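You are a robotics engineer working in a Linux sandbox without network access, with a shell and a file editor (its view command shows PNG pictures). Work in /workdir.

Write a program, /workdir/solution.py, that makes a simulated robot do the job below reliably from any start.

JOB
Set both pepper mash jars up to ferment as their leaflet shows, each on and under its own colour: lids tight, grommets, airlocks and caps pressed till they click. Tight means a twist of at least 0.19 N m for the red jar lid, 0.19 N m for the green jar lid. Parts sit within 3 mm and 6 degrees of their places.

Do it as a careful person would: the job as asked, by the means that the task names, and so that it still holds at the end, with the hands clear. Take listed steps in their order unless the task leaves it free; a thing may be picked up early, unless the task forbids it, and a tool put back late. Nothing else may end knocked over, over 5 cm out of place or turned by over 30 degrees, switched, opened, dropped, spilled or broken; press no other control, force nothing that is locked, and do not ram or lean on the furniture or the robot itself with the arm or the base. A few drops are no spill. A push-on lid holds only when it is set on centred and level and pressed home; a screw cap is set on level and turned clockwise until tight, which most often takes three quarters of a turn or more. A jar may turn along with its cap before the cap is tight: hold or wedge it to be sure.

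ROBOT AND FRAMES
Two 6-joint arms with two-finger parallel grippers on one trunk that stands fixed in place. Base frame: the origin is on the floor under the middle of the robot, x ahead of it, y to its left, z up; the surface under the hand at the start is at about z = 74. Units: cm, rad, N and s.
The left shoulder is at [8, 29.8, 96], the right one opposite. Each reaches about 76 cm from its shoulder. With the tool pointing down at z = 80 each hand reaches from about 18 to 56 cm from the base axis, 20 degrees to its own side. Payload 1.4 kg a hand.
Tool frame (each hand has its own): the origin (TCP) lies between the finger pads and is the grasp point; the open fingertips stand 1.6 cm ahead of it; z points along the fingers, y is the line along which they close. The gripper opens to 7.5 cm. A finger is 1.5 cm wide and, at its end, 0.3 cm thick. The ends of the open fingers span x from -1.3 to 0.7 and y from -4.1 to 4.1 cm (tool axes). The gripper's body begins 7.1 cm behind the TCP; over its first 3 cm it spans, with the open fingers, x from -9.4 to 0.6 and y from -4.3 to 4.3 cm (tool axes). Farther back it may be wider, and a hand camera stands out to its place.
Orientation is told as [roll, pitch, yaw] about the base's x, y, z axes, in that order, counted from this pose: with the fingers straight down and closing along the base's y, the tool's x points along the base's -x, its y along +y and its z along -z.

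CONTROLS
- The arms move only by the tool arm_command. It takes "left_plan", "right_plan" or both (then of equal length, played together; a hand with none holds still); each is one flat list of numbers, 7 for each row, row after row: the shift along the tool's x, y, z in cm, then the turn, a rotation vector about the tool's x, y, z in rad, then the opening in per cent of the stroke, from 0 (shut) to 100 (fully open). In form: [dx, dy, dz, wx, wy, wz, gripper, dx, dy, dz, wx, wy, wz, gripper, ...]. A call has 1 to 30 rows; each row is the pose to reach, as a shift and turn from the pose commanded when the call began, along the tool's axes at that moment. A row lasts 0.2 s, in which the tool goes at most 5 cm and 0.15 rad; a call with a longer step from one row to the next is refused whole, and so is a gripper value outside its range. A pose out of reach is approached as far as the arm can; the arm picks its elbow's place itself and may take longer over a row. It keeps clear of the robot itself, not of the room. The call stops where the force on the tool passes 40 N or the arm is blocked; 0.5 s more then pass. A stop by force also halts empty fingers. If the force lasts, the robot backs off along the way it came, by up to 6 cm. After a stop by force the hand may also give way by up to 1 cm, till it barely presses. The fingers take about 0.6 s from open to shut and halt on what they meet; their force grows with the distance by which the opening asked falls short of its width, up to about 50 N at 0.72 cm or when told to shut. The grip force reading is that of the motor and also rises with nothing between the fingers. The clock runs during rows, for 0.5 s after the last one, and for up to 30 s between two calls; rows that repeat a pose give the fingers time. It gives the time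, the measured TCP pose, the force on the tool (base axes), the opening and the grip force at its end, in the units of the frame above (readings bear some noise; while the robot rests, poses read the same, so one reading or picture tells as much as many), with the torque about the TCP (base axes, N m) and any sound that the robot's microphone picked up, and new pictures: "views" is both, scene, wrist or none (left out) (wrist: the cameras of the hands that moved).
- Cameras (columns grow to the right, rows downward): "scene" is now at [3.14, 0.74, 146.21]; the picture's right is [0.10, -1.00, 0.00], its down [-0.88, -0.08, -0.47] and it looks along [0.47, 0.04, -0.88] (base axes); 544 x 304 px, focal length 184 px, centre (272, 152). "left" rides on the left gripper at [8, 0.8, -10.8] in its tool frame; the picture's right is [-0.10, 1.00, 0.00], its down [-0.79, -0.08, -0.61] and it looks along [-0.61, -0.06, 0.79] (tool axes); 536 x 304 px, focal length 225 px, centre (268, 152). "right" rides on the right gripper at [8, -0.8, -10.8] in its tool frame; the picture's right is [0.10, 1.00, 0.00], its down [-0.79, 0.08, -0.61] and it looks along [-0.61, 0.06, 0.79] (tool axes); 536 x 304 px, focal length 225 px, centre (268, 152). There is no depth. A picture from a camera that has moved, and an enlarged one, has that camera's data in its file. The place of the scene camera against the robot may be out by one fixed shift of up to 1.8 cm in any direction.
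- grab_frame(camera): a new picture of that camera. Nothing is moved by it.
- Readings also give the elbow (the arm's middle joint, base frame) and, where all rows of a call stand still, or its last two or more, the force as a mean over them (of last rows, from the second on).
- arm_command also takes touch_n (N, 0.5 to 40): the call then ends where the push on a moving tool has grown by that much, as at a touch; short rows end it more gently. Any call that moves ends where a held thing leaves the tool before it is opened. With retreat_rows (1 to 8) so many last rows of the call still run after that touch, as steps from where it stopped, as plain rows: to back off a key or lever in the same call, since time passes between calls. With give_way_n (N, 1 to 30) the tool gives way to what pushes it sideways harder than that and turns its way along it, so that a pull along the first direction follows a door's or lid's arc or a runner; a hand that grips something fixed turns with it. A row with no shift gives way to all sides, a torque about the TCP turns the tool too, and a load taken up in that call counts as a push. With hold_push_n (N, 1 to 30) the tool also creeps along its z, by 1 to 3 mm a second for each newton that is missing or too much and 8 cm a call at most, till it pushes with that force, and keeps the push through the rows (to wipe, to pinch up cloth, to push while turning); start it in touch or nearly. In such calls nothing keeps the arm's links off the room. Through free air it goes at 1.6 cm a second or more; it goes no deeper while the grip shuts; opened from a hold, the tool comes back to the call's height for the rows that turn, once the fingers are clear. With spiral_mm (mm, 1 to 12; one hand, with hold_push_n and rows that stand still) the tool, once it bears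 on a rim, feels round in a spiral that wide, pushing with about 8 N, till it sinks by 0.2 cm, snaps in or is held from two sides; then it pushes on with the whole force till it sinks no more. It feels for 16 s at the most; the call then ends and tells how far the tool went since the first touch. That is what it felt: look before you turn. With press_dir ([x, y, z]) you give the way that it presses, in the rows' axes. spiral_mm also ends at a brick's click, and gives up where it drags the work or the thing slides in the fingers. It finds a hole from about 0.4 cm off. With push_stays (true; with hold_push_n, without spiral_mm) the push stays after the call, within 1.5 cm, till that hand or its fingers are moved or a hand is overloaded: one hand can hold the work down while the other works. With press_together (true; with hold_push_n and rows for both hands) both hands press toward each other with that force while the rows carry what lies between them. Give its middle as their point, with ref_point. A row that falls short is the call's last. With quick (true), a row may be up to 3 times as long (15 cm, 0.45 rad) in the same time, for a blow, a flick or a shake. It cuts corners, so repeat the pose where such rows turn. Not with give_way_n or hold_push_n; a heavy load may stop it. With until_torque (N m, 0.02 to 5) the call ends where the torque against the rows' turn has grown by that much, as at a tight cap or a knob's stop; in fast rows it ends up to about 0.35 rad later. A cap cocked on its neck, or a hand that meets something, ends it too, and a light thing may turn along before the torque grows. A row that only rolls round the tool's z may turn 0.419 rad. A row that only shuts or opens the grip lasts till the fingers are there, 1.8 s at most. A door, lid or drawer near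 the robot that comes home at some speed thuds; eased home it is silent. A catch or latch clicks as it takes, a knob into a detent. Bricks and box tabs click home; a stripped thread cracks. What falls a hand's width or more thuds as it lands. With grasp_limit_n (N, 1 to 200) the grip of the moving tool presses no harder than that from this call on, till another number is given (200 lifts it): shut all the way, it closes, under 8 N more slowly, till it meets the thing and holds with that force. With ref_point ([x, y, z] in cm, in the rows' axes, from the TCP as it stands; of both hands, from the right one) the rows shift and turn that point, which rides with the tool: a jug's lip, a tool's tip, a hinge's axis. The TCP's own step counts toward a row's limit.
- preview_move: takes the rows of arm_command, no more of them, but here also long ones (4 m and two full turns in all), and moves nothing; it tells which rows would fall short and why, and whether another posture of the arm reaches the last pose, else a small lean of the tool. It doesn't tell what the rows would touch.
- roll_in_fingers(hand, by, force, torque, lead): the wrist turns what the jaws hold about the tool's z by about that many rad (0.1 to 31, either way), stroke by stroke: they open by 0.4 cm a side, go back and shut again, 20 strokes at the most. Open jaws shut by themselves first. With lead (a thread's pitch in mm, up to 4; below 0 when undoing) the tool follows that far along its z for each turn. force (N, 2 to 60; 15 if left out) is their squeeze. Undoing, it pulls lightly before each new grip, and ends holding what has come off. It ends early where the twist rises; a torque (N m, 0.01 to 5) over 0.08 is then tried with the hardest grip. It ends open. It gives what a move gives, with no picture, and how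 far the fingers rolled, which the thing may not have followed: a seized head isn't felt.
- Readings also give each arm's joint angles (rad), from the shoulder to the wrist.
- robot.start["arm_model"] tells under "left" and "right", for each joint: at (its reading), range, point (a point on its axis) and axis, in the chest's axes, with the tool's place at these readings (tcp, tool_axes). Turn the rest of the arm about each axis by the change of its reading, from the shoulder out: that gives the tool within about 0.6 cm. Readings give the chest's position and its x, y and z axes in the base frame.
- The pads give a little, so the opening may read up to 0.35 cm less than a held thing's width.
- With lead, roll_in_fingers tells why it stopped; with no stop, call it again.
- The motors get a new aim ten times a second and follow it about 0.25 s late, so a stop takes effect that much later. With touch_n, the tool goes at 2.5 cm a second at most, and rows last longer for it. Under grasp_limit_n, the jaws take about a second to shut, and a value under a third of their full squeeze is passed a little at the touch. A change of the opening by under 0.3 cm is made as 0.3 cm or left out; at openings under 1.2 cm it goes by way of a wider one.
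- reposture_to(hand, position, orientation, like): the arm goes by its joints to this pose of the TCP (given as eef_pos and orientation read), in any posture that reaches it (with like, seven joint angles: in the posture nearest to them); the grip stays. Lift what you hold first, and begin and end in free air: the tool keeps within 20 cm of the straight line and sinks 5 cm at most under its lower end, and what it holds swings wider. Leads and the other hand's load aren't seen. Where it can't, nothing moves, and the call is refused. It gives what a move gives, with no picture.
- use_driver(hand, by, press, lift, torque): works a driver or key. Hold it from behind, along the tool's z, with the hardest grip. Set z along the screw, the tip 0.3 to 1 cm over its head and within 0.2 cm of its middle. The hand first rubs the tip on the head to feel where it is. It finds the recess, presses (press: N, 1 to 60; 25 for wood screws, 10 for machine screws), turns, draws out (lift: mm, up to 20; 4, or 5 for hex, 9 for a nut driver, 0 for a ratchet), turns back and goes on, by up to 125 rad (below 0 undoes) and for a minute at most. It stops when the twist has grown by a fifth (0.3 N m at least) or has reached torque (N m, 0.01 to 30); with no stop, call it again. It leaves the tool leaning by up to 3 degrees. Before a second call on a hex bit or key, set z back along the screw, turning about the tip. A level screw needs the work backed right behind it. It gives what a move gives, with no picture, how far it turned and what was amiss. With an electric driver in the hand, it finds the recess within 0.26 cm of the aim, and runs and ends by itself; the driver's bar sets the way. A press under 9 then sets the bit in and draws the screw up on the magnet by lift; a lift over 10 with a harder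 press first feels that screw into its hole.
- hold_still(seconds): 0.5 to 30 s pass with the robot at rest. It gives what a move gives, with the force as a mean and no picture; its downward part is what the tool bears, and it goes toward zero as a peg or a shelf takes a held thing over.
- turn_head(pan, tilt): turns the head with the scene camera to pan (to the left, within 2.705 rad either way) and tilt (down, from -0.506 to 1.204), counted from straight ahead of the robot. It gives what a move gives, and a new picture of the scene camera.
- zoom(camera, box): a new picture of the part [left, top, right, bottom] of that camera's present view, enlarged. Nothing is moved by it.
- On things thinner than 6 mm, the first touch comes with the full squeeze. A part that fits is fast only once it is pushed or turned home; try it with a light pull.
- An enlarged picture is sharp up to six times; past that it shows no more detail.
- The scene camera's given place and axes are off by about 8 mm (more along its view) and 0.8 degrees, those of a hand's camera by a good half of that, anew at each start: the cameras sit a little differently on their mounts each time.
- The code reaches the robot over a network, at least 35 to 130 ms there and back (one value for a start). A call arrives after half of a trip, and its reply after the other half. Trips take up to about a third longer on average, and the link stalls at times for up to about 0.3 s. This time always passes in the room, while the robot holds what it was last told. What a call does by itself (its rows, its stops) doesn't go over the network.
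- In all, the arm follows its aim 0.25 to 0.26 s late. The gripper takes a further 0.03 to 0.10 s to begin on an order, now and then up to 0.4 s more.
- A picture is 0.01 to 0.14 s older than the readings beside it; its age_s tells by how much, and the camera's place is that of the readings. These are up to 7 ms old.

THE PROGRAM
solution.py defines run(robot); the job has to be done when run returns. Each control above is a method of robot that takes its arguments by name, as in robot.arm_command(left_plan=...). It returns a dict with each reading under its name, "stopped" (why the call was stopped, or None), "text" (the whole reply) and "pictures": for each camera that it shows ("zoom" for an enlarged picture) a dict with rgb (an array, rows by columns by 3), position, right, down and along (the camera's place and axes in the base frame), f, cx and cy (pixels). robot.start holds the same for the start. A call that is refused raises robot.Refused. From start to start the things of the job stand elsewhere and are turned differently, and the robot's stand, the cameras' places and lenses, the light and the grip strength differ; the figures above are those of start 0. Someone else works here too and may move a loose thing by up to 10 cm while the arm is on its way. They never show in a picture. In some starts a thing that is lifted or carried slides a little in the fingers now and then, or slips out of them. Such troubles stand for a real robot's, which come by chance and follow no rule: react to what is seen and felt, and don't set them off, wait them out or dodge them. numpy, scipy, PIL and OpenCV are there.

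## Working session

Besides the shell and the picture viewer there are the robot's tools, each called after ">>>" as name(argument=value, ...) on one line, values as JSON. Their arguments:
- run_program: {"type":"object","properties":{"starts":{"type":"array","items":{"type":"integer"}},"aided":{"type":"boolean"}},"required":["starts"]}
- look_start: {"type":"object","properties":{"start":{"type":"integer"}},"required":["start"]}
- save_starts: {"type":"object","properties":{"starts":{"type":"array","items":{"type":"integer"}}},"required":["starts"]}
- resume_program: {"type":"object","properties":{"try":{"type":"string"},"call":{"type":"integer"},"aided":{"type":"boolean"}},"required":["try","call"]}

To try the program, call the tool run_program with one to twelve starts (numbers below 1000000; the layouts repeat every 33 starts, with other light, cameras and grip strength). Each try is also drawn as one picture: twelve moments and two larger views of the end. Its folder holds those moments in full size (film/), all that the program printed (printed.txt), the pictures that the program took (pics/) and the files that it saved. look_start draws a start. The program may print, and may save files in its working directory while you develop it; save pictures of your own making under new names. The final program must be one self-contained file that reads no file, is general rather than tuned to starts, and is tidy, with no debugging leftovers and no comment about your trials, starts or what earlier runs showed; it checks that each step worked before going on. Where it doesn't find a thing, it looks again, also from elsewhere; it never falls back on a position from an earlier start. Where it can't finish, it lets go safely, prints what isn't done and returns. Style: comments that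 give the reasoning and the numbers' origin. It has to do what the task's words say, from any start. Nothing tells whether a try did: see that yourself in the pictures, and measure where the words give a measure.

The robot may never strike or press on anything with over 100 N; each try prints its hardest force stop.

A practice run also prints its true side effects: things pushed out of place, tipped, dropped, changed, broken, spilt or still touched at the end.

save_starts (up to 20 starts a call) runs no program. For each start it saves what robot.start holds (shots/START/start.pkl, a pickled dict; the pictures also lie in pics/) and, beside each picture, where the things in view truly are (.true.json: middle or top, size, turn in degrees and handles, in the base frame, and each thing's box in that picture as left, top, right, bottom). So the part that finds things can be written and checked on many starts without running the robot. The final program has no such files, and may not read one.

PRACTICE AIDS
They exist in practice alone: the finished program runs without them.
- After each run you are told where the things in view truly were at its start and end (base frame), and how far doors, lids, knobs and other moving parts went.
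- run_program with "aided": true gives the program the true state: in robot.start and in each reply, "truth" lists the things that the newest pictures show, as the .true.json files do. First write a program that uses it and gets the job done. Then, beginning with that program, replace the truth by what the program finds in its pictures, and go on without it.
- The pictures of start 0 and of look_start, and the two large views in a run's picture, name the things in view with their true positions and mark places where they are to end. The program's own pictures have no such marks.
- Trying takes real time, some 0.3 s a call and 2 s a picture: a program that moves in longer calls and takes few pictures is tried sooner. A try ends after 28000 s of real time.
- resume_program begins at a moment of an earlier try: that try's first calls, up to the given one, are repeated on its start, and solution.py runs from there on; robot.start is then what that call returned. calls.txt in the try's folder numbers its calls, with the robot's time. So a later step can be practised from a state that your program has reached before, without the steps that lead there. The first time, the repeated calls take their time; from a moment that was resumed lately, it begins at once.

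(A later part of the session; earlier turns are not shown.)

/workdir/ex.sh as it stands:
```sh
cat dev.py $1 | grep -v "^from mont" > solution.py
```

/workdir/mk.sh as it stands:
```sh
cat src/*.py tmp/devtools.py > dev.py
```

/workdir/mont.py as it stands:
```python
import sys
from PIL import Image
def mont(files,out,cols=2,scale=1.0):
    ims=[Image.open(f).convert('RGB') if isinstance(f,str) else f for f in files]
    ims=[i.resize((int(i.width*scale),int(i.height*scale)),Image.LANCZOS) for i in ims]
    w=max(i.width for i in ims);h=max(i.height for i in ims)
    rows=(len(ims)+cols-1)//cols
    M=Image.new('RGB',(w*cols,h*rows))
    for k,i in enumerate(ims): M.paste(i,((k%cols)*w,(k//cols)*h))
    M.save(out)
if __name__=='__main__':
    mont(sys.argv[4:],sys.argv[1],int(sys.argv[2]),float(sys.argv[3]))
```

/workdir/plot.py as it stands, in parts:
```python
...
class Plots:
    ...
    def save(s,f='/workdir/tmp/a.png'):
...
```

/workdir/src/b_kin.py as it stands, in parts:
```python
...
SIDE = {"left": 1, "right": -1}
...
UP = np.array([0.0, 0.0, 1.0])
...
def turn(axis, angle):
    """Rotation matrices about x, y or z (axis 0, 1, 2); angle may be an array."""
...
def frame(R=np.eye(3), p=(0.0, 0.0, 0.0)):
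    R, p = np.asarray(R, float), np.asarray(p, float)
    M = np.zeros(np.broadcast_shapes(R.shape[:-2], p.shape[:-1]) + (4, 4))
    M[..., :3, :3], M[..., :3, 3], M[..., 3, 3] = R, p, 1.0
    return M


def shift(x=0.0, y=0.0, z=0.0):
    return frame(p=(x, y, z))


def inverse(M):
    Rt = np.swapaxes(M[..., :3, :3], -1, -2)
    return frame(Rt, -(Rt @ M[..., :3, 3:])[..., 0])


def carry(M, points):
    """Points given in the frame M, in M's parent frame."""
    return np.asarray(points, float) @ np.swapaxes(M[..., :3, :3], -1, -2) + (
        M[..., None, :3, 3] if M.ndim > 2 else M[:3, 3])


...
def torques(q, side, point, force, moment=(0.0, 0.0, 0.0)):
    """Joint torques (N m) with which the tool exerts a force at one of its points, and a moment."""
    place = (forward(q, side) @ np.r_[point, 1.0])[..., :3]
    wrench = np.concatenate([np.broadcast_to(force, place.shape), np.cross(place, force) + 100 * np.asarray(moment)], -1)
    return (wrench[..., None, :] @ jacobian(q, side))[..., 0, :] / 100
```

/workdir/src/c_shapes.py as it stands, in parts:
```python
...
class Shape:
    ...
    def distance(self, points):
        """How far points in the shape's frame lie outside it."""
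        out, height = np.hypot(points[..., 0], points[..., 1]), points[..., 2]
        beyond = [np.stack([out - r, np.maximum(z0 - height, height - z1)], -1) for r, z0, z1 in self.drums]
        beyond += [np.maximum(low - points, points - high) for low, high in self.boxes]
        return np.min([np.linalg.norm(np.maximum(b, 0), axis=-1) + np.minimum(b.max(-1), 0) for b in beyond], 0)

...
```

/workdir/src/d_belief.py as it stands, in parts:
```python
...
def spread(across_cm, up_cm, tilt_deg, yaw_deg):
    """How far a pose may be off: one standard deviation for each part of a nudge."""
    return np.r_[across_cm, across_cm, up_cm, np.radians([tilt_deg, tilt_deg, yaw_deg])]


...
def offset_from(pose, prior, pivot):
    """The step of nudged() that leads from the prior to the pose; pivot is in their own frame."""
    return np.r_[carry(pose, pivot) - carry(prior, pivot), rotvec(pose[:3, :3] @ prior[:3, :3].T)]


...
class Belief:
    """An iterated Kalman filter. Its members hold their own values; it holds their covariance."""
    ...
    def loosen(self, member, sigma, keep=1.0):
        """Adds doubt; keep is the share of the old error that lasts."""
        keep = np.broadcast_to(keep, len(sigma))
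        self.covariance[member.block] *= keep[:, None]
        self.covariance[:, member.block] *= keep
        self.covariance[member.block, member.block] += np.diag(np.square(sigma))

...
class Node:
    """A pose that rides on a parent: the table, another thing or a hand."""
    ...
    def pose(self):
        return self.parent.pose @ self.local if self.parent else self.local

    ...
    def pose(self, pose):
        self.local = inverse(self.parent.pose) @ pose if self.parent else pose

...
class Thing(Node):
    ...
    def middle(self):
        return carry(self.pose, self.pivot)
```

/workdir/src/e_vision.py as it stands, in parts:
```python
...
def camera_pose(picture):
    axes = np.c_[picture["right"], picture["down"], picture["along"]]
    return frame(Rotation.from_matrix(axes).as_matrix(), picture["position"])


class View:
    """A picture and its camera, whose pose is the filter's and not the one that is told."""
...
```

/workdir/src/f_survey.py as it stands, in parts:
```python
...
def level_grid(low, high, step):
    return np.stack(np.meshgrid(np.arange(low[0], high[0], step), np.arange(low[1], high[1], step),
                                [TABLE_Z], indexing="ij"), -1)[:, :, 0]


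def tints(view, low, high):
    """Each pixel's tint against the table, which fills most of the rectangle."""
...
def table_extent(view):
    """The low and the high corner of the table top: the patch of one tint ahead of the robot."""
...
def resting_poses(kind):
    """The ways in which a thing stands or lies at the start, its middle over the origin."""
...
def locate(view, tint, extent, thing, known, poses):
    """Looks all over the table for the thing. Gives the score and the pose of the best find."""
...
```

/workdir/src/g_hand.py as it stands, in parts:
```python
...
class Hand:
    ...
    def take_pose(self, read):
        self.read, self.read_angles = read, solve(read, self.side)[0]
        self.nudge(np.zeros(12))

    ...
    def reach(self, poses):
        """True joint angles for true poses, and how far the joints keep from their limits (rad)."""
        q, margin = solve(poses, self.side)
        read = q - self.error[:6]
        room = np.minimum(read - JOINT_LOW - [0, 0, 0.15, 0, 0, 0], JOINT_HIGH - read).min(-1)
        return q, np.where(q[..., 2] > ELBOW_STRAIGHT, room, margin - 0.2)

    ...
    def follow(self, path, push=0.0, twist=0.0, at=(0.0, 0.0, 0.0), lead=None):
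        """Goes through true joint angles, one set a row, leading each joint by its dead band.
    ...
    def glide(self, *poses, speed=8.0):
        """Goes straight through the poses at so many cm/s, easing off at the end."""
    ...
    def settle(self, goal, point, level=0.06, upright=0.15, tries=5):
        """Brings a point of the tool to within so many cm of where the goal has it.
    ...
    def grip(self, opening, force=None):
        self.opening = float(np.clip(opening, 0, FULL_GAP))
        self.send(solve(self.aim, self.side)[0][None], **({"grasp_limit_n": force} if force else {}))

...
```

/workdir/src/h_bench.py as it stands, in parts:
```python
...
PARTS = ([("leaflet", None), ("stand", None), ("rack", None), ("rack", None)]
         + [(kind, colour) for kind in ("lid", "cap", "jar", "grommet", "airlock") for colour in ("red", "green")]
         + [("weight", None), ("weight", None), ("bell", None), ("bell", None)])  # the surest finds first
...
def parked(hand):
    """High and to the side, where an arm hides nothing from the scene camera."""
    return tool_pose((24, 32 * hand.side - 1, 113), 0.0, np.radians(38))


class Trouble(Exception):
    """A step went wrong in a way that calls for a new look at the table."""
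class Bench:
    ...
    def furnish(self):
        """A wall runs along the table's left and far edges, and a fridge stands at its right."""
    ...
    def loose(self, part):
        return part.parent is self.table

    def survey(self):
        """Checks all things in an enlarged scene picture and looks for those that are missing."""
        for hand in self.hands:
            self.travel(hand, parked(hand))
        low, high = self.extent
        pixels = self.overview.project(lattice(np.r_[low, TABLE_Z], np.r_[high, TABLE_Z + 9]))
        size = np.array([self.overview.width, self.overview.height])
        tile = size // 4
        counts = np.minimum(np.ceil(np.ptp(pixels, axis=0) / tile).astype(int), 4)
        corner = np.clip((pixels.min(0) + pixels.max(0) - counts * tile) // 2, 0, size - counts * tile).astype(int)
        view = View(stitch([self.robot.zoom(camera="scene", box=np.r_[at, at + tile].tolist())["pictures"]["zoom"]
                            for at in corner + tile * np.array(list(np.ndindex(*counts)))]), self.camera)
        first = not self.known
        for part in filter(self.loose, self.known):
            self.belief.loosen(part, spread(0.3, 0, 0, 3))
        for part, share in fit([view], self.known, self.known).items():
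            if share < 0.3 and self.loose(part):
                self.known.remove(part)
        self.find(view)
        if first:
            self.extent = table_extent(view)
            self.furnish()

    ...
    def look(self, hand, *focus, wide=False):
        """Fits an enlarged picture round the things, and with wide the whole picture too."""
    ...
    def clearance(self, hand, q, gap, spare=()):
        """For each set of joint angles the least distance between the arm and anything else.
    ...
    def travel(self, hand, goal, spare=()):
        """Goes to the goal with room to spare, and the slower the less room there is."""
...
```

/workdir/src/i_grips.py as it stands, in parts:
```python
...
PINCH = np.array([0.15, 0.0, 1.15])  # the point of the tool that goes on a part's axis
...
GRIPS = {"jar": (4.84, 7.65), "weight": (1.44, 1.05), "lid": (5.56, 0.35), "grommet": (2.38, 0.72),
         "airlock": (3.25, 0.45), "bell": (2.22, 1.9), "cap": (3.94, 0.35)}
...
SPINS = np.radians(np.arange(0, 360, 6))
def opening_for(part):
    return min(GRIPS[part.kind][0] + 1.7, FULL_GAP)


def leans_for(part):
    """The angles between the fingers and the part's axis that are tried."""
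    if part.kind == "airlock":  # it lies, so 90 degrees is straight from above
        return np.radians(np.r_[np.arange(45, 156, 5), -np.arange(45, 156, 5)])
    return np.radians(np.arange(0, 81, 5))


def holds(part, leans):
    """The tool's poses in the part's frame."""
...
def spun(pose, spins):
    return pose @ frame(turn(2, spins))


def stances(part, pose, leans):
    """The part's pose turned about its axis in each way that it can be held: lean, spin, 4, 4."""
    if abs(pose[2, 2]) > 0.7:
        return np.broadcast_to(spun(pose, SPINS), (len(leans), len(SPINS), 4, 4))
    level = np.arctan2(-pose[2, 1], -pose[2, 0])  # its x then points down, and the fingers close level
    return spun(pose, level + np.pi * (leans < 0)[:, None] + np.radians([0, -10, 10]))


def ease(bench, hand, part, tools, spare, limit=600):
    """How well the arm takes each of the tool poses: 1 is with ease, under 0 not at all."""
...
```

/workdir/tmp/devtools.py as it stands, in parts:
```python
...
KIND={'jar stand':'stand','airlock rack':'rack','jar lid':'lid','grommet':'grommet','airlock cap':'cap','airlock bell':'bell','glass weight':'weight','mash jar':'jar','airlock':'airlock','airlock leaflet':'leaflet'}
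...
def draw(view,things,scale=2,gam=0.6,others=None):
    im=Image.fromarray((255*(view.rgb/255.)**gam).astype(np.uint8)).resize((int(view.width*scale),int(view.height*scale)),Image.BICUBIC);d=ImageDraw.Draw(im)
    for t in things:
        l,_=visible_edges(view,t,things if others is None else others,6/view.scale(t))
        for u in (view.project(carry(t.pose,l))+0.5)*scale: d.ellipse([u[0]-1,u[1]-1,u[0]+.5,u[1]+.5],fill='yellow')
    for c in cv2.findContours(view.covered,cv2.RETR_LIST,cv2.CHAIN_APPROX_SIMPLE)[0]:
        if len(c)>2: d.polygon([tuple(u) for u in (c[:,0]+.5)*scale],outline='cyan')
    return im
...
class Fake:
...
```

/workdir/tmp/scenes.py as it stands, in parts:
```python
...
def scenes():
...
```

```bash
cd /workdir && cat >> src/i_grips.py <<'E'


def liking(part, leans):
    """A moderate lean shows the camera most and loads the wrist least."""
    best = np.radians(62 if part.kind == "airlock" else 25)
    return 1 - 0.25 * np.minimum((leans - best) ** 2, 2)


def seat_ease(bench, hand, part, host, seat, leans, hold):
    """The ease of each lean and spin at the part's seat and just above it."""
    spare = bench.stack(host)
    scores = [ease(bench, hand, part, stances(part, shift(z=up) @ seat, leans) @ hold[:, None], spare) for up in (0.0, 3.0)]
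    score = np.minimum(*scores)
    if part.kind == "lid":  # it is turned on at once, clockwise
        score = np.min([np.roll(score, steps, 1) for steps in range(7)], 0)
    if part.kind == "airlock":  # steeper, the fingers cover its mouth; flatter, the lid hides the grommet
        score[(leans < np.radians(44)) | (leans > np.radians(76))] = -1
    return score


def free_spots(bench, part):
    """Poses in which the part could be put down on the table."""
    low, high = bench.extent
    points = level_grid(low + 7, high - 6, 5.0).reshape(-1, 3) + UP
    for other in bench.known:
        if other is not part:
            points = points[other.shape.distance(carry(inverse(other.pose), points)) > part.shape.size + 1.0]
    poses = resting_poses(part.kind)[::3 if part.kind == "airlock" else 99]
    return (frame(p=points * [1, 1, 0])[:, None] @ poses).reshape(-1, 4, 4)


def plan_move(bench, part, host, seat):
    """Gives a hand, its pose in the part's frame, and where to put the part down first, if at all."""
    leans = leans_for(part)
    hold, liked = holds(part, leans), liking(part, leans)
    spare = [part, bench.top]
    tools = stances(part, part.pose, leans) @ hold[:, None]
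    picks = np.array([ease(bench, hand, part, tools, spare) for hand in bench.hands])
    seats = np.array([seat_ease(bench, hand, part, host, seat, leans, hold) for hand in bench.hands])
    if part.kind == "jar":  # square, so it fits its pocket in four ways only
        onward = np.max([np.roll(seats, quarter * len(SPINS) // 4, 2) for quarter in range(4)], 0)
    else:
        onward = seats.max(2, keepdims=True)

    def joint(a, b):
        return np.where(np.minimum(a, b) > 0, 0.8 * np.minimum(a, b) + 0.2 * np.maximum(a, b), 0)

    score, spot = joint(picks, onward) * liked[:, None], None
    if score.max() < 0.4:
        spots = free_spots(bench, part)
        there = np.array([stances(part, pose, leans) @ hold[:, None] for pose in spots])[:, :, ::1 if part.kind == "airlock" else 3]
        there = np.stack([ease(bench, hand, part, there[:, :, :1] if part.kind == "airlock" else there, spare).max(2)
                          for hand in bench.hands], 1)
        first = joint(picks.max(2), there)
        second = (joint(there, seats.max(2)) * liked).max((1, 2))
        # Where no one stop will do, any stop that gives the next plan much choice is a gain.
        worth = joint(first.max((1, 2)), second + 0.02 * (there > 0.3).mean((1, 2))) * np.where(second > 0, 0.6, 0.01)
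        best = np.argmax(worth)
        if worth[best] > score.max():
            score, spot = joint(picks, there[best][..., None]), spots[best]
    if score.max() <= 0:
        raise Trouble(f"the {part.name} is out of reach")
    side, lean, spin = np.unravel_index(np.argmax(score), score.shape)
    plan_move.last = (score.max(), np.degrees(leans[lean]), picks.max(), seats.max())
    return bench.hands[side], inverse(part.pose) @ tools[lean, spin], spot
E
python3 - <<'E'
s=open('/workdir/src/h_bench.py').read()
s=s.replace('''    def survey(self):''','''    def stack(self, thing):
        """The thing, all that it stands on and, but for the stand, all that is fitted to these."""
        under = [thing] if self.loose(thing) else self.stack(thing.parent)
        return under + [part for part in self.known if part.parent is thing and (thing.kind != "stand")] + [thing]

    def survey(self):''')
open('/workdir/src/h_bench.py','w').write(s)
E
cat > src/j_job.py <<'E'


# Leaflet step: kind, what it goes on, and how high its bottom then is over that thing's bottom.
STEPS = [("jar", "stand", POCKET_FLOOR), ("weight", "jar", 5.7), ("lid", "jar", 7.7), ("grommet", "lid", 1.21),
         ("airlock", "grommet", -0.17), ("bell", "airlock", 2.8), ("cap", "airlock", 5.4)]
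E
cat >> tmp/devtools.py <<'E'
def fake_bench(start,T,extent=None):
    b=Bench.__new__(Bench);b.robot=Fake(start);b.belief=Belief();b.hands=[Hand(b.robot,b.belief,n) for n in SIDE];b.table=Node(b.belief,None,np.eye(4),np.zeros(6));b.random=np.random.default_rng(0)
    b.parts=b.known=[Thing(b.table,k,c,P,spread(.1,.02,.1,1)) for k,c,P in T];b.extent=extent;b.furnish()
    for h in b.hands: h.take_pose(parked(h));h.aim=h.read
    return b
E
sh mk.sh; cat > tmp/mkmaps.py <<'E'
from dev import *
out={}
for name,p,T in pickle.load(open('tmp/scenes.pkl','rb')):
    B=Belief();table=Node(B,None,np.eye(4),np.zeros(6));cam=Node(B,None,camera_pose(p),spread(.01,.8,.7,.01));v=View(p,cam)
    ext=table_extent(v);tint=tints(v,*ext);known=[]
    for k,c in PARTS:
        t=Thing(table,k,c,np.eye(4),spread(.4,.02,.1,4) if k!='leaflet' else spread(1,.1,1,2));sc,P=locate(v,tint,ext,t,known,resting_poses(k))
        if sc>FOUND: t.pose=P;known.append(t)
    fit([v],known,known);out[int(name.split('start')[1])]=([(t.kind,t.colour,t.pose) for t in known],table_extent(v))
pickle.dump(out,open('tmp/maps.pkl','wb'))
E
./py tmp/mkmaps.py; cat > tmp/pl.py <<'E'
from dev import *
import sys
start=pickle.load(open('shots/0/start.pkl','rb'))
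for s,(T,ext) in sorted(pickle.load(open('tmp/maps.pkl','rb')).items()):
    if sys.argv[1:] and str(s) not in sys.argv: continue
    b=fake_bench(start,T,ext);o=[];t0=time.time();got={}
    for kind,hk,z in STEPS:
        for col in ('red','green'):
            ps=[p for p in b.known if p.kind==kind and p.colour in (col,None) and b.loose(p)]
            host=[p for p in b.known if p.kind=='stand'][0] if hk=='stand' else got[hk,col]
            seat=host.pose@(shift(POCKET_X*(1 if col=='green' else -1),POCKET_Y,z) if kind=='jar' else shift(z=z))
            if not ps: p=Thing(b.table,kind,col,np.eye(4),np.zeros(6));b.known.append(p)
            else:
                p=min(ps,key=lambda p:np.linalg.norm(p.middle-seat[:3,3]));tag=''
                for _ in range(3):
                    try: h,g,spot=plan_move(b,p,host,seat)
                    except Trouble: tag+='XXX(%.0f,%.0f)'%tuple(p.middle[:2]);break
                    tag+='%s%d/%d'%(h.name[0].upper(),plan_move.last[1],100*plan_move.last[0])
                    if spot is None: break
                    p.pose=spot;tag+='>'
                o.append(kind[:2]+' '+tag)
            p.put(host,seat,np.zeros(6));got[kind,col]=p
    print(s,'%.0fs'%(time.time()-t0),', '.join(o),flush=True)
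E
./py tmp/pl.py
```

```text
0 9s ja R25/99, ja L25/99, we L25/99, li L25/94, li L25/99, gr L25/99, gr R35/95, ai L105/46>L70/99, ai L135/81>L75/96, ca L25/99, ca L29/99
1 6s ja L29/98, we L25/99, we L25/99, li L25/99, li L25/95, gr L45/59, gr R40/96, ai L75/93, ai R-95/98>L65/98, ca L35/89, ca L25/99
2 7s ja L25/99, ja L35/98, we L25/98, we L35/99, li L25/96, li L25/99, gr L29/98, gr L25/94, ai XXX(62,-16), be L25/99, be R55/28, ca L25/99, ca L25/99
3 4s ja L75/27>L59/87, ja L40/97, we L35/99, we L40/94, li L35/98, li L40/93, gr L35/99, gr L40/96, ai XXX(68,29), ai R75/44, be L40/97, be R55/42, ca L40/96, ca L45/95
4 4s ja L25/99, ja R29/99, we L20/99, we R29/97, li L25/98, li R29/97, gr L25/97, gr L35/98, ai L75/79, ai R75/93, be L29/99, be R35/99, ca L29/90, ca R35/99
5 7s ja L25/95, ja R25/99, we L25/99, we R25/99, li L25/99, li R25/99, gr L25/99, gr R25/99, ai L130/77>L70/99, ai R75/67, be L35/99, be R25/99, ca L25/99, ca L29/99
6 8s ja L29/97, ja R59/83, we R25/99, we R20/99, li L20/94, li R25/97, gr R29/99, gr L25/99, ai L75/91, ai XXX(51,-31), be L25/99, be L35/97, ca L29/99, ca L25/99
7 7s ja L35/91, ja R25/99, we L25/99, we L35/99, li L25/96, li R25/98, gr L25/96, gr R25/99, ai L100/79>L65/99, ai R75/93, be L40/85, be R29/98, ca L25/99, ca L25/99
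8 9s ja L25/99, ja R29/99, we R29/99, we L25/99, li L25/99, li L25/99, gr L40/93, gr L25/99, ai L105/97>L70/99, ai R59/70, be L50/89, be R35/98, ca L20/98, ca L35/99
9 7s ja L35/99, ja R29/96, we L35/98, we R29/99, li L40/95, li R29/99, gr L40/97, gr R29/95, ai XXX(81,29), ai XXX(73,-24), be R45/95, be R35/99, ca L40/98, ca R35/99
11 5s ja L29/99, ja R45/96, we L29/99, we R40/95, li L35/98, li L45/91, gr L35/99, gr L45/93, ai L75/57, ai XXX(72,-21), be L35/99, be R45/96, ca L35/97, ca R45/92
13 4s ja L25/99, ja R35/99, we L25/97, we R29/99, li L25/96, li R29/99, gr L25/98, gr R29/99, ai L59/91, ai R70/96, be L29/98, be R35/94, ca L29/99, ca R35/96
```

```bash
cd /workdir
cat > src/j_job.py <<'E'


# ---------------------------------------------------------------------------
# The job
# ---------------------------------------------------------------------------

# The leaflet's steps: the part, what it goes on, and the height of its bottom over that
# thing's bottom where it first can touch and where it is home.
STEPS = [("jar", "stand", 3.13, POCKET_FLOOR), ("weight", "jar", 9.15, 5.7), ("lid", "jar", 9.15, 7.7),
         ("grommet", "lid", 1.73, 1.21), ("airlock", "grommet", 1.5, -0.17), ("bell", "airlock", 6.7, 2.8),
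         ("cap", "airlock", 6.7, 5.4)]
SEEN = 0.25  # the least share of met edges for a thing that is where it is thought to be


class Seat:
    """The place of one part."""

    def __init__(self, kind, colour, host, mouth, home):
        self.kind, self.colour, self.host, self.mouth, self.home = kind, colour, host, mouth, home
        self.centre = shift(POCKET_X * (1 if colour == "green" else -1), POCKET_Y) if kind == "jar" else np.eye(4)

    def at(self, height):
        return self.host.pose @ self.centre @ shift(z=height)

    def miss(self, part):
        """The part's distance from the seat's axis, its height in the host, and its tilt in degrees."""
        pose = inverse(self.at(0)) @ part.pose
        return np.hypot(*pose[:2, 3]), pose[2, 3], np.degrees(np.arccos(min(pose[2, 2], 1.0)))


def lookout(bench, hand, grip):
    """A pose back from the grip that shows the part, with the fingers higher than any loose jar."""
    poses = np.array([shift(z=up) @ grip @ shift(z=-back) for back in (7, 10, 13, 16) for up in (0, 2, 4, 6)])
    q, margin = hand.reach(poses)
    room = bench.clearance(hand, q, hand.opening)
    score = np.minimum(margin / 0.15, 1) + np.minimum(room / 2.5, 1) + np.minimum(poses[:, 2, 3] - 86, 0) / 6
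    score -= np.linalg.norm(poses[:, :3, 3] - grip[:3, 3], axis=1) / 50 + 9 * ((margin < 0.03) | (room < 0.3))
    return poses[np.argmax(score)]


def pick_up(bench, hand, part, hold):
    hand.opening = opening_for(part)
    bench.travel(hand, lookout(bench, hand, part.pose @ hold))
    bench.belief.loosen(part, spread(0.15, 0, 0, 2))
    if bench.look(hand, part, wide=True).get(part, 0) < SEEN:
        raise Trouble(f"the {part.name} is not where it was")
    bench.travel(hand, shift(z=0.6) @ part.pose @ hold @ shift(z=-0.6), [bench.top])
    if bench.look(hand, part).get(part, 0) < SEEN:
        raise Trouble(f"the {part.name} is not where it was")
    hand.glide(part.pose @ hold, speed=3)
    hand.settle(part.pose @ hold, PINCH, level=0.13, upright=0.13, tries=3)
    hand.grip(0, 50)
    if abs(hand.gap - GRIPS[part.kind][0] + 0.1) > 0.45:
        raise Trouble(f"the fingers missed the {part.name}")
    centred = inverse(hand.pose) @ part.pose
    centred[1, 3] -= carry(centred, part.pivot)[1]
    part.put(hand, hand.pose @ centred, np.r_[0.15, 0.05, 0.15, np.radians([1.5, 2.5, 1.5])])
    hand.held, hand.load = part, 2.0 * (part.kind == "jar")
    hand.glide(shift(z=2.5) @ hand.pose, speed=5)
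    bench.look(hand, part)


def let_go(bench, hand, parent, sigma):
    part = hand.held
    pose = part.pose
    hand.grip(hand.gap + 1.3)
    hand.held, hand.load = None, 0.0
    part.put(parent, pose, sigma)


def withdraw(bench, hand):
    hand.glide(shift(z=2.0) @ hand.pose @ shift(z=-1.5), speed=6)


def put_down(bench, hand, part, spot):
    tools = stances(part, spot, np.array([-part.local[0, 2]]))[0] @ inverse(part.local)
    tool = tools[np.argmax(ease(bench, hand, part, tools, [bench.top]))]
    bench.travel(hand, shift(z=2.0) @ tool)
    hand.glide(shift(z=-0.05) @ tool, speed=3)
    let_go(bench, hand, bench.table, np.zeros(6))
    part.put(bench.table, tool @ inverse(hand.pose) @ part.pose, spread(0.3, 0.02, 0.2, 6))
    withdraw(bench, hand)
E
cat >> tmp/devtools.py <<'E'
class Spy:
    """Wraps the robot: keeps the newest truth, prints unusual lines."""
    def __init__(s,robot): s.r=robot;s.start=robot.start;s.truth={};s.last=robot.start;s.clock=0;s.seen=set(robot.start)|{'left_mean force','right_mean force'};s.log=[]
    def __getattr__(s,n):
        f=getattr(s.r,n)
        def g(**k):
            r=f(**k)
            if 'clock' in r: s.last=r;s.clock=r['clock']
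            if isinstance(r.get('truth'),list): s.now=r['truth']
            for key in r:
                if key not in s.seen and 'allow' not in key and 'stops so' not in key: print('   [%.0f] %s: %s'%(s.clock,key,r[key]))
            if r.get('stopped'): print('   [%.0f] STOP'%s.clock,r['stopped'])
            return r
        return g
def truth_of(robot,thing):
    c=[]
    for t in getattr(robot,'now',[]):
        n=t['name'];col=None
        for x in ('red','green','white'):
            if n.startswith(x+' '): n=n[len(x)+1:];col=x if x!='white' else None
        if KIND[n]==thing.kind and col==thing.colour: c.append(t)
    return min(c,key=lambda t:np.linalg.norm(t['centre']-thing.middle)) if c else None
_fit=fit;NV=[0]
def fit(views,things,scenery):
    m=_fit(views,things,scenery);NV[0]+=1
    if DRAW:
        os.makedirs('ov',exist_ok=True);draw(views[0],things,1 if views[0].width>600 else 1.5,others=scenery).save('ov/%03d.jpg'%NV[0],quality=88)
    return m
DRAW=False
E
cat > tmp/e2.py <<'E'
DRAW=True
def run(robot):
    robot=Spy(robot);b=Bench(robot);print('known',len(b.known),b.extent)
    stand=b.parts[1];got={}
    def rep(tag,hand,part,seat,m=None):
        d=(inverse(seat.at(0))@part.pose);e=part.middle-seat.at(0)[:3,3];tp,th=truth_of(robot,part),truth_of(robot,seat.host);s=''
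        if tp and th:
            o=carry(frame(turn(2,np.radians(th['yaw']))),seat.centre[:3,3]);s='true d %s z %.2f tilt %s/%s'%((np.array(tp['centre'])-th['centre']-o)[:2],tp['foot_top_z'][0]-th['foot_top_z'][0],tp['tilt'],th['tilt'])
        print('  %s #%d t%.0f est d %s z %.2f tilt %.1f | %s'%(tag,NV[0],robot.clock,e[:2],d[2,3],seat.miss(part)[2],s),'' if m is None else 'met %.2f %.2f'%(m.get(part,-1),m.get(seat.host,-1)),'F',robot.last[hand.name+'_contact_force'])
    for kind,hk,mouth,home in STEPS:
        for col in ('red',):
            host=stand if hk=='stand' else got[hk,col];seat=Seat(kind,col,host,mouth,home)
            for tries in range(4):
                ps=[p for p in b.known if p.kind==kind and p.colour in (col,None) and b.loose(p)]
                part=min(ps,key=lambda p:np.linalg.norm(p.middle-seat.at(0)[:3,3]))
                hand,hold,spot=plan_move(b,part,host,seat.at(home));print(part.name,hand.name,plan_move.last,spot is not None)
                other=[h for h in b.hands if h is not hand][0];b.travel(other,parked(other))
                try: pick_up(b,hand,part,hold)
                except Trouble as e: print(e);b.survey();continue
                print('  #%d gap'%NV[0],hand.gap,'inhand',offset_from(part.local,inverse(hold),part.pivot)*[1,1,1,57,57,57])
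                if spot is None: break
                put_down(b,hand,part,spot)
            spare=b.stack(host)
            S=SPINS if kind!='jar' else np.arange(4)*np.pi/2
            sc=np.minimum(*[ease(b,hand,part,spun(seat.at(z),S)@inverse(part.local),spare) for z in (home,mouth+1.5)])
            if kind=='lid': sc=np.min([np.roll(sc,k) for k in range(7)],0)
            spin=S[np.argmax(sc)];T=lambda z,s=0:spun(seat.at(z),spin+s)@inverse(part.local);bot=lambda:part.local[:3,3]
            b.travel(hand,T(mouth+1.6));b.belief.loosen(part,spread(.1,.1,1,1));rep('hover',hand,part,seat,b.look(hand,part,host,wide=True))
            hand.glide(T(mouth+.35),speed=3);rep('near',hand,part,seat,b.look(hand,part,host))
            ok=hand.settle(T(mouth+.35),bot());rep('settled %d'%ok,hand,part,seat,b.look(hand,part,host))
            low={'weight':8.15,'bell':5.05}.get(kind,home-.1)
            hand.glide(T(low),speed=1.5);b.belief.loosen(host if kind=='jar' else got['jar',col],spread(.07,0,.5,1));b.belief.loosen(part,spread(.05,.05,1,1));rep('down',hand,part,seat,b.look(hand,part,host))
            if kind in ('grommet','airlock','cap'):
                f0=0
                for f in (4,8,12,16,20,25,30):
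                    q=hand.reach(T(home))[0];lead=np.sign(torques(q,hand.side,bot(),-UP))
                    hand.follow(np.tile(q,(3,1)),push=np.linspace(f0,f,4)[1:],at=bot(),lead=lead);f0=f;b.belief.loosen(hand,np.r_[np.zeros(6),SLACK*2]);b.belief.loosen(part,spread(.05,.05,1,1))
                    rep('press %d %s'%(f,(hand.trail*1000).round()),hand,part,seat,b.look(hand,part,host))
                    if hand.sounds: print(hand.sounds);hand.sounds=[];break
                hand.follow(np.tile(hand.angles,(3,1)),push=np.linspace(f0,0,4)[1:],at=bot())
            if kind=='lid':
                tot=0;done=False
                for stroke in range(14):
                    for k in range(3):
                        a=-np.radians(12)*(k+np.arange(1,4)/3);z=seat.miss(part)[1]
                        hand.follow(hand.reach(T(z,a))[0],push=8,at=bot());tot+=12
                        r=robot.last;M=np.array(r[hand.name+'_moment'])+np.cross((hand.pose[:3,3]-part.middle)/100,r[hand.name+'_contact_force'])
                        if k==2 or abs(M[2])>.12: print('   turn',tot,'Mz %.2f'%M[2],r[hand.name+'_contact_force'],(hand.trail*1000).round(),'z %.2f'%seat.miss(part)[1])
                        if abs(M[2])>.4: done=True;break
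                    hand.follow(np.tile(hand.angles,(2,1)),push=[4,0],at=bot())
                    b.belief.loosen(part,spread(.05,.05,1,1));rep('stroke',hand,part,seat,b.look(hand,part,host));ts=truth_of(robot,stand);print('   yaws',[t and t['yaw'] for t in (truth_of(robot,part),truth_of(robot,host),ts)])
                    if done or stroke==13: break
                    hand.grip(7.5);z=seat.miss(part)[1];hand.follow(hand.reach(T(z+.05,np.radians(np.linspace(-36,0,6)[1:])))[0]);hand.settle(T(z),bot(),.12,.15,2);hand.grip(0,50)
            let_go(b,hand,host,spread(.1,.2,2,1))
            if kind in ('weight','bell'): part.put(host,seat.at(home),spread(.2,.4,2,1))
            withdraw(b,hand);rep('left',hand,part,seat,b.look(hand,part,host));got[kind,col]=part
E
sh mk.sh; sh ex.sh tmp/e2.py; python3 -c "import solution"
```

```text
(no output)
```

>>> run_program(starts=[4,13], aided=true)

```text
start 4: the program crashed; ended at 292 s after 243 calls; force stops 0; side effects: mash grommet red is still touched; picture: runs/012_start4/film.png
truly, at the start (base frame, cm): jar stand middle [53.9, 3.6, 75.6], turned -91.0 degrees; red mash jar middle [58.1, 24.0, 78.6], turned -89.0 degrees; glass weight middle [32.5, 24.5, 75.1], turned -92.0 degrees; white airlock bell middle [40.3, 8.4, 75.5], turned -103.0 degrees; green mash jar middle [46.6, -14.6, 78.6], turned -70.0 degrees; glass weight middle [30.2, -12.6, 75.1], turned -148.0 degrees; white airlock bell middle [37.1, -11.7, 75.5], turned 173.0 degrees; red jar lid middle [46.3, 23.6, 74.9], turned -33.0 degrees; red grommet middle [44.1, 2.6, 74.8], turned 3.0 degrees; red airlock middle [45.8, 34.7, 75.7], turned 129.0 degrees; red airlock cap middle [28.4, 38.1, 74.8], turned -49.0 degrees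; green jar lid middle [39.9, -5.0, 74.9], turned 89.0 degrees; green grommet middle [35.3, 1.8, 74.8], turned -1.0 degrees; green airlock middle [28.8, -20.3, 75.7], turned 127.0 degrees; green airlock cap middle [28.9, 5.7, 74.8], turned 93.0 degrees; airlock rack middle [54.0, 33.5, 75.2], turned -90.0 degrees
truly, at the end (base frame, cm): jar stand middle [52.9, 3.3, 75.6], turned -90.0 degrees; red mash jar middle [54.8, 9.3, 79.5], turned -88.0 degrees; glass weight middle [57.8, 9.4, 80.7], turned -66.0 degrees; white airlock bell middle [40.3, 8.4, 75.5], turned -103.0 degrees; green mash jar middle [46.6, -14.6, 78.6], turned -70.0 degrees; glass weight middle [30.2, -12.6, 75.1], turned -148.0 degrees; white airlock bell middle [37.1, -11.7, 75.5], turned 173.0 degrees; red jar lid middle [61.3, -6.5, 75.5], turned -164.0 degrees; red grommet middle [24.7, 30.1, 111.6], turned 36.0 degrees; red airlock middle [45.8, 34.7, 75.7], turned 129.0 degrees; red airlock cap middle [28.4, 38.1, 74.8], turned -49.0 degrees; green jar lid middle [39.9, -5.0, 74.9], turned 89.0 degrees; green grommet middle [35.3, 1.8, 74.8], turned -1.0 degrees; green airlock middle [28.8, -20.3, 75.7], turned 127.0 degrees; green airlock cap middle [28.9, 5.7, 74.8], turned 93.0 degrees
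-15.8] z -1.30 tilt 14/68 met 0.00 0.00 F [-4.5, 1.4, -0.8]
   yaws [-164.0, -90.0, -90.0]
   turn 396 Mz 0.08 [-4.1, 0.9, 5.8] [ -0.   0.  19. -61.  16.   0.] z 5.76
   [232] 1.43 times; it has an f, cx and cy of its own: 
  stroke #38 t232 est d [1.22 0.48] z 5.82 tilt 3.4 | true d [  6.3 -15.7] z -1.30 tilt 14/68 met 0.00 0.00 F [9.0, -3.3, 1.0]
   yaws [-164.0, -90.0, -90.0]
   turn 432 Mz 0.09 [-10.0, 1.7, 5.6] [ -2.   5.   9. -50.   8.  -5.] z 5.52
   [246] 1.43 times; it has an f, cx and cy of its own: 
  stroke #39 t246 est d [1.08 0.33] z 5.72 tilt 2.9 | true d [  6.4 -15.8] z -1.30 tilt 13/68 met 0.00 0.00 F [-1.1, 0.9, 0.0]
   yaws [-164.0, -90.0, -90.0]
   turn 468 Mz 0.08 [3.0, -1.8, 7.0] [ -4.  11.  -0. -40.  16.  -6.] z 5.61
   [259] 1.43 times; it has an f, cx and cy of its own: 
  stroke #40 t259 est d [1.02 0.68] z 5.69 tilt 2.4 | true d [  6.5 -15.6] z -1.30 tilt 13/68 met 0.00 0.00 F [2.8, -1.0, 0.6]
   yaws [-164.0, -90.0, -90.0]
   turn 504 Mz 0.04 [-10.0, -0.9, 5.0] [  9.   6.  21. -45. -17.   1.] z 4.95
   [272] 1.43 times; it has an f, cx and cy of its own: 
  stroke #41 t272 est d [ 0.11 -0.77] z 4.96 tilt 2.2 | true d [  6.6 -15.7] z -1.40 tilt 13/70 met 0.00 0.00 F [3.3, -2.0, -0.4]
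   yaws [-164.0, -90.0, -90.0]
   [274] 1.43 times; it has an f, cx and cy of its own: 
  left #42 t274 est d [ 0.11 -0.76] z 4.96 tilt 2.2 | true d [  6.5 -15.8] z -1.20 tilt 13/68 met 0.00 0.00 F [-0.4, -1.1, -1.9]
red grommet left (np.float64(0.956359419857949), np.float64(25.0), np.float64(0.963243736423394), np.float64(0.9548432445238795)) False
   [280] 4.98 times; it has an f, cx and cy of its own: 
   [280] taken: 
   [282] 4.82 times; it has an f, cx and cy of its own: 
the fingers missed the red grommet
   [291] 4.00 times; it has an f, cx and cy of its own: 
   [291] 4.00 times; it has an f, cx and cy of its own: 
   [291] 4.00 times; it has an f, cx and cy of its own: 
   [291] 4.00 times; it has an f, cx and cy of its own: 
   [291] 4.00 times; it has an f, cx and cy of its own: 
   [291] 4.00 times; it has an f, cx and cy of its own: 
Traceback (most recent call last):
  File "solution.py", line 1434, in run
    part=min(ps,key=lambda p:np.linalg.norm(p.middle-seat.at(0)[:3,3]))
ValueError: min() iterable argument is empty

start 13: the program crashed; ended at 328 s after 265 calls; force stops 0; side effects: mash grommet red on the floor; picture: runs/012_start13/film.png
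truly, at the start (base frame, cm): jar stand middle [57.9, 4.7, 75.6], turned -97.0 degrees; red mash jar middle [52.8, 22.0, 78.6], turned -11.0 degrees; glass weight middle [50.6, 36.7, 75.1], turned 22.0 degrees; white airlock bell middle [48.1, 4.6, 75.5], turned 7.0 degrees; green mash jar middle [67.7, -21.9, 78.6], turned -137.0 degrees; glass weight middle [51.4, -21.8, 75.1], turned -122.0 degrees; white airlock bell middle [60.7, -10.7, 75.5], turned 1.0 degrees; red jar lid middle [61.9, 25.5, 74.9], turned 72.0 degrees; red grommet middle [45.1, 33.0, 74.8], turned 172.0 degrees; red airlock middle [38.2, 40.6, 75.7], turned 123.0 degrees; red airlock cap middle [37.6, 28.6, 74.8], turned 135.0 degrees; green jar lid middle [43.4, 14.3, 74.9], turned 53.0 degrees; green grommet middle [38.6, -3.9, 74.8], turned 94.0 degrees; green airlock middle [41.7, -23.5, 75.7], turned 90.0 degrees; green airlock cap middle [51.9, -11.8, 74.8], turned -127.0 degrees; airlock rack middle [59.0, 33.5, 75.2], turned -90.0 degrees
truly, at the end (base frame, cm): jar stand middle [62.6, 8.9, 75.6], turned -116.0 degrees; red mash jar middle [66.8, 13.3, 80.4], turned -26.0 degrees; glass weight middle [38.5, 15.9, 75.1], turned 55.0 degrees; white airlock bell middle [48.1, 4.6, 75.5], turned 7.0 degrees; green mash jar middle [67.7, -21.9, 78.6], turned -137.0 degrees; glass weight middle [51.4, -21.8, 75.1], turned -122.0 degrees; white airlock bell middle [60.7, -10.7, 75.5], turned 1.0 degrees; red jar lid middle [67.7, 22.2, 74.9], turned -103.0 degrees; red airlock middle [38.2, 40.6, 75.7], turned 123.0 degrees; red airlock cap middle [37.6, 28.6, 74.8], turned 135.0 degrees; green jar lid middle [33.7, 16.5, 74.9], turned 0.0 degrees; green grommet middle [38.6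, -3.9, 74.8], turned 94.0 degrees; green airlock middle [41.7, -23.5, 75.7], turned 90.0 degrees; green airlock cap middle [51.9, -11.8, 74.8], turned -127.0 degrees
275] 4.90 times; it has an f, cx and cy of its own: 
the fingers missed the red grommet
   [283] 4.00 times; it has an f, cx and cy of its own: 
   [283] 4.00 times; it has an f, cx and cy of its own: 
   [283] 4.00 times; it has an f, cx and cy of its own: 
   [283] 4.00 times; it has an f, cx and cy of its own: 
red grommet left (np.float64(0.9998841083069991), np.float64(35.0), np.float64(0.9998748866573745), np.float64(0.5619632325552655)) True
   [293] heard: thud, thud, thud
   [293] 4.98 times; it has an f, cx and cy of its own: 
   [293] taken: 
the red grommet is not where it was
   [298] 4.00 times; it has an f, cx and cy of its own: 
   [298] 4.00 times; it has an f, cx and cy of its own: 
   [298] 4.00 times; it has an f, cx and cy of its own: 
   [298] 4.00 times; it has an f, cx and cy of its own: 
red grommet left (np.float64(0.44748571722142233), np.float64(50.0), np.float64(0.9998613199703729), np.float64(0.8334347654674681)) False
   [306] 4.98 times; it has an f, cx and cy of its own: 
   [306] taken: 
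   [308] 4.98 times; it has an f, cx and cy of its own: 
the red grommet is not where it was
   [313] 4.00 times; it has an f, cx and cy of its own: 
   [313] 4.00 times; it has an f, cx and cy of its own: 
   [313] 4.00 times; it has an f, cx and cy of its own: 
   [313] 4.00 times; it has an f, cx and cy of its own: 
red grommet left (np.float64(0.46097566350260455), np.float64(50.0), np.float64(0.999856769422273), np.float64(0.8526044140025363)) False
   [320] 4.98 times; it has an f, cx and cy of its own: 
   [320] taken: 
   [322] 4.98 times; it has an f, cx and cy of its own: 
the red grommet is not where it was
   [327] 4.00 times; it has an f, cx and cy of its own: 
   [327] 4.00 times; it has an f, cx and cy of its own: 
   [327] 4.00 times; it has an f, cx and cy of its own: 
   [327] 4.00 times; it has an f, cx and cy of its own: 
Traceback (most recent call last):
  File "solution.py", line 1447, in run
    b.travel(hand,T(mouth+1.6));b.belief.loosen(part,spread(.1,.1,1,1));rep('hover',hand,part,seat,b.look(hand,part,host,wide=True))
    ~~~~~~~~^^^^^^^^^^^^^^^^^^^
  File "solution.py", line 1145, in travel
    raise Trouble(f"no free way for the {hand.name} hand")
<run_path>.Trouble: no free way for the left hand
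```

```bash
cd /workdir && for s in 4 13; do grep -v "times; it has\|taken: " runs/012_start$s/printed.txt | sed 's/np.float64//g' | cut -c1-170 | head -34; done; ls runs/012_start4 runs/012_start4/ov | head -20
```

```text
known 18 (array([ 27.25, -29.25]), array([91. , 44.5]))
red jar left ((0.9983447878547121), (25.0), (0.9989424811944322), (0.9990969318442134)) False
  #7 gap 4.54 inhand [ 0.2   0.01 -0.14  0.6   0.04 -0.11]
  hover #8 t38 est d [-0.07  0.04] z 4.17 tilt 1.3 | true d [-0.77 -0.18] z 4.10 tilt 1/0 met 0.25 0.45 F [11.6, -5.5, -2.1]
  near #9 t40 est d [-0.31  0.19] z 3.16 tilt 1.0 | true d [-1.07 -0.08] z 3.10 tilt 1/0 met 0.22 0.44 F [7.4, -1.9, -0.9]
  settled 0 #10 t46 est d [0.1  0.05] z 3.43 tilt 0.2 | true d [-0.67 -0.18] z 3.40 tilt 1/0 met 0.26 0.46 F [-4.2, 2.2, -2.9]
  down #11 t48 est d [ 2.27 -0.52] z 2.58 tilt 4.9 | true d [ 0.13 -0.38] z 2.20 tilt 12/0 met 0.00 0.41 F [1.1, 0.4, 4.2]
  left #12 t51 est d [ 2.29 -0.51] z 2.58 tilt 4.9 | true d [0.93 0.02] z 1.10 tilt 25/0 met 0.00 0.41 F [-1.2, 0.5, -2.3]
weight left ((0.9957365329173585), (25.0), (0.9998312544299732), (0.9958799221679211)) False
  #15 gap 1.3 inhand [-0.07 -0.01 -0.02 -0.31  1.85  0.15]
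  hover #16 t68 est d [-1.03  0.1 ] z 10.30 tilt 0.8 | true d [ 1.6 -1.2] z 10.50 tilt 3/25 met 0.82 0.00 F [-8.9, 3.7, -1.8]
  near #17 t70 est d [-0.29  0.17] z 9.63 tilt 0.9 | true d [ 2.4 -1. ] z 9.80 tilt 5/24 met 0.84 0.00 F [6.5, -2.4, 1.0]
  settled 0 #18 t75 est d [-0.22  0.27] z 9.55 tilt 1.1 | true d [ 2.4 -0.9] z 9.70 tilt 5/24 met 0.79 0.00 F [1.7, 0.2, -0.2]
  down #19 t77 est d [0.   0.26] z 8.63 tilt 1.6 | true d [ 2.5 -0.6] z 8.90 tilt 6/25 met 0.73 0.00 F [0.7, 0.3, 3.2]
  left #20 t80 est d [-0.28  0.84] z 5.65 tilt 0.4 | true d [1.3 0. ] z 5.90 tilt 38/24 met 0.40 0.00 F [1.6, -0.6, -1.8]
red lid left ((0.9685697174676188), (25.0), (0.9926080955662075), (0.9640283257137267)) False
  #23 gap 5.42 inhand [ 0.44 -0.03 -0.35 -0.24 -0.9   0.21]
  hover #24 t98 est d [-0.7   1.09] z 10.49 tilt 2.2 | true d [ 1.8 -0.5] z 10.90 tilt 3/24 met 0.81 0.43 F [-10.5, 4.6, -1.0]
  near #25 t100 est d [-0.26  0.96] z 9.89 tilt 0.5 | true d [ 2.1 -0.6] z 10.30 tilt 5/27 met 0.84 0.31 F [-7.9, 2.7, -0.8]
  settled 0 #26 t105 est d [0.15 0.94] z 9.94 tilt 1.3 | true d [ 2.1 -0.6] z 10.20 tilt 5/29 met 0.87 0.27 F [5.9, -0.6, 4.2]
  down #27 t108 est d [1.63 0.77] z 9.55 tilt 4.9 | true d [ 3.1 -0.6] z 9.80 tilt 8/42 met 0.87 0.00 F [3.5, 0.1, 6.1]
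   turn 12 Mz 0.17 [-1.0, -0.5, 4.3] [ -5.  20.  18. -26.  25.   0.] z 8.07
   turn 36 Mz 0.18 [2.8, 0.2, 8.1] [ -3.   2.  -3. -15.  27.   9.] z 7.64
  stroke #28 t113 est d [0.75 1.37] z 7.67 tilt 2.4 | true d [2.1 0. ] z 8.10 tilt 4/49 met 0.81 0.00 F [5.3, -1.5, 1.2]
   yaws [-86.0, -94.0, -91.0]
   turn 48 Mz 0.29 [-10.5, 3.3, 5.9] [-2.  3. 12. -8. 10. 20.] z 7.62
   turn 60 Mz 0.12 [-7.8, 2.0, 6.6] [ -1.   2.   8. -18.   0.  11.] z 7.37
   turn 72 Mz 0.27 [-10.3, 1.7, 6.8] [  3.  -6.  12. -27.  -1.  27.] z 7.44
  stroke #29 t125 est d [0.25 0.27] z 7.54 tilt 1.4 | true d [ 2.3 -2.1] z 6.80 tilt 18/63 met 0.00 0.00 F [-6.4, 1.0, 0.2]
   yaws [-92.0, -94.0, -91.0]
   turn 108 Mz 0.09 [-8.2, 3.0, 8.0] [-5. -1. -2. 31.  4.  2.] z 6.72
  stroke #30 t137 est d [-0.5   1.33] z 6.85 tilt 1.5 | true d [  5.4 -15.6] z -1.40 tilt 15/69 met 0.00 0.00 F [-4.6, 1.0, 0.5]
   yaws [-164.0, -93.0, -91.0]
   turn 144 Mz 0.09 [0.1, -1.7, 7.6] [  6.   1.  11.  -8. -22.   6.] z 5.42
known 18 (array([ 28.75, -30.75]), array([92.75, 43.25]))
red jar left ((0.9985032268313944), (25.0), (0.9997416009431788), (0.9996556362512032)) False
  #7 gap 4.79 inhand [-0.33 -0.04 -0.29 -0.16 -1.09 -1.49]
  hover #8 t33 est d [-0.79  0.64] z 3.33 tilt 3.3 | true d [-0.77  0.72] z 3.10 tilt 4/0 met 0.57 0.81 F [-0.8, -0.4, -2.0]
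  near #9 t34 est d [-0.33  0.36] z 3.19 tilt 1.0 | true d [-0.27  0.42] z 3.10 tilt 2/0 met 0.57 0.86 F [9.3, -3.0, -0.9]
  settled 0 #10 t40 est d [-0.26  0.09] z 3.39 tilt 0.5 | true d [-0.27  0.12] z 3.30 tilt 1/0 met 0.61 0.84 F [3.0, -1.2, -4.6]
  down #11 t42 est d [-0.22  0.08] z 3.16 tilt 0.7 | true d [-0.27  0.12] z 3.20 tilt 1/0 met 0.59 0.85 F [-3.6, 1.7, 4.0]
  left #12 t46 est d [-0.38  0.2 ] z 2.93 tilt 1.4 | true d [ 1.23 -0.18] z 1.10 tilt 23/0 met 0.45 0.89 F [-1.5, 1.8, -2.1]
weight left ((0.9654648597382028), (29.999999999999996), (0.9728235602090737), (0.9824322600985002)) False
  #15 gap 1.29 inhand [-0.05 -0.01  0.01 -0.17  0.02  0.14]
  hover #16 t61 est d [-0.15 -0.01] z 10.27 tilt 1.0 | true d [-1.8  0.5] z 11.90 tilt 3/23 met 0.70 0.00 F [7.4, -2.7, 0.9]
  near #17 t63 est d [-0.18 -0.25] z 9.15 tilt 0.7 | true d [-1.9  0.3] z 10.90 tilt 2/23 met 0.81 0.35 F [1.8, -1.3, -1.8]
  settled 1 #18 t67 est d [ 0.06 -0.24] z 9.52 tilt 0.1 | true d [-1.7  0.3] z 11.30 tilt 2/23 met 0.72 0.00 F [-2.7, 1.6, -0.2]
  down #19 t69 est d [ 0.63 -0.35] z 8.71 tilt 1.4 | true d [-1.3  0.3] z 10.50 tilt 1/25 met 0.73 0.00 F [5.2, -2.1, 4.2]
  left #20 t72 est d [ 0.07 -0.16] z 5.70 tilt 0.0 | true d [-21.9   5.7] z -1.10 tilt 0/23 met 0.00 0.00 F [3.5, -1.4, -1.1]
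red lid left ((0.9444731143398295), (29.999999999999996), (0.9468384749203519), (0.9783209927558876)) False
  #23 gap 5.49 inhand [ 0.16 -0.   -0.06  0.12  0.11  0.08]
  hover #24 t86 est d [-0.1  -0.27] z 10.98 tilt 0.4 | true d [-1.8  0.1] z 12.80 tilt 2/23 met 0.94 0.00 F [-1.8, 1.2, -1.8]
  near #25 t88 est d [-0.07 -0.16] z 9.26 tilt 0.6 | true d [-1.8  0.3] z 11.10 tilt 1/23 met 0.95 0.58 F [4.1, -2.7, 1.6]
  settled 0 #26 t94 est d [ 0.11 -0.23] z 9.53 tilt 0.1 | true d [-1.6  0.2] z 11.40 tilt 1/23 met 0.94 0.49 F [-3.7, 0.6, -2.3]
  down #27 t96 est d [ 0.55 -0.31] z 8.23 tilt 1.7 | true d [-1.4  0.2] z 10.00 tilt 2/25 met 0.93 0.00 F [4.2, -1.8, 4.5]
   turn 36 Mz 0.11 [-5.8, 1.9, 4.4] [ -4.  10.  -5. -43.   7.   5.] z 7.97
  stroke #28 t101 est d [1.4  0.07] z 8.18 tilt 2.9 | true d [-0.3  0.5] z 9.90 tilt 3/23 met 0.92 0.00 F [-0.5, -0.2, 0.3]
   yaws [66.0, -7.0, -97.0]
   turn 72 Mz 0.19 [-11.0, 4.9, 11.6] [ -8. -10.  19. 121.  -8.  23.] z -0.27
  stroke #29 t113 est d [-3.22  1.46] z -0.05 tilt 7.9 | true d [5.2 8.2] z -1.10 tilt 180/24 met 0.00 0.42 F [-4.3, 1.7, 1.0]
   yaws [-109.0, -9.0, -97.0]
   turn 108 Mz 0.15 [-11.3, 2.0, 11.8] [  1. -10.   7.  53.  -2.  11.] z -0.67
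  stroke #30 t126 est d [-1.27  0.19] z -0.50 tilt 2.9 | true d [3.  8.3] z -1.10 tilt 180/21 met 0.00 0.00 F [-5.6, 1.8, 2.4]
   yaws [-109.0, -15.0, -105.0]
   turn 144 Mz 0.08 [-9.3, 2.1, 10.2] [  7.  -2.  -3.  41. -18.   6.] z -0.92
  stroke #31 t138 est d [-1.25 -0.58] z -0.61 tilt 3.2 | true d [2.  8.3] z -1.10 tilt 180/21 met 0.47 0.00 F [-0.1, -0.3, 2.0]
   yaws [-106.0, -19.0, -109.0]
   turn 168 Mz 0.16 [-6.6, 1.6, 9.8] [ 1. -5.  6. 28.  5.  2.] z -0.86
runs/012_start4:
calls.txt
film
film.png
ov
pics
printed.txt
solution.py

runs/012_start4/ov:
001.jpg
002.jpg
003.jpg
004.jpg
005.jpg
006.jpg
007.jpg
008.jpg
009.jpg
010.jpg
```

```bash
cd /workdir && cat > ov.py <<'E'
import sys
from PIL import Image,ImageDraw
from mont import mont
ims=[];run=None
for a in sys.argv[1:]:
    if 'start' in a: run=a;continue
    im=Image.open(f'runs/{run}/ov/{int(a):03d}.jpg');im=im.resize((760,int(760*im.height/im.width)));ImageDraw.Draw(im).text((3,3),run+' #'+a,fill='magenta');ims.append(im)
mont(ims,'tmp/a.png',2)
E
./py ov.py 012_start4 5 6 7 8 012_start13 6 8
```

```text
(no output)
```

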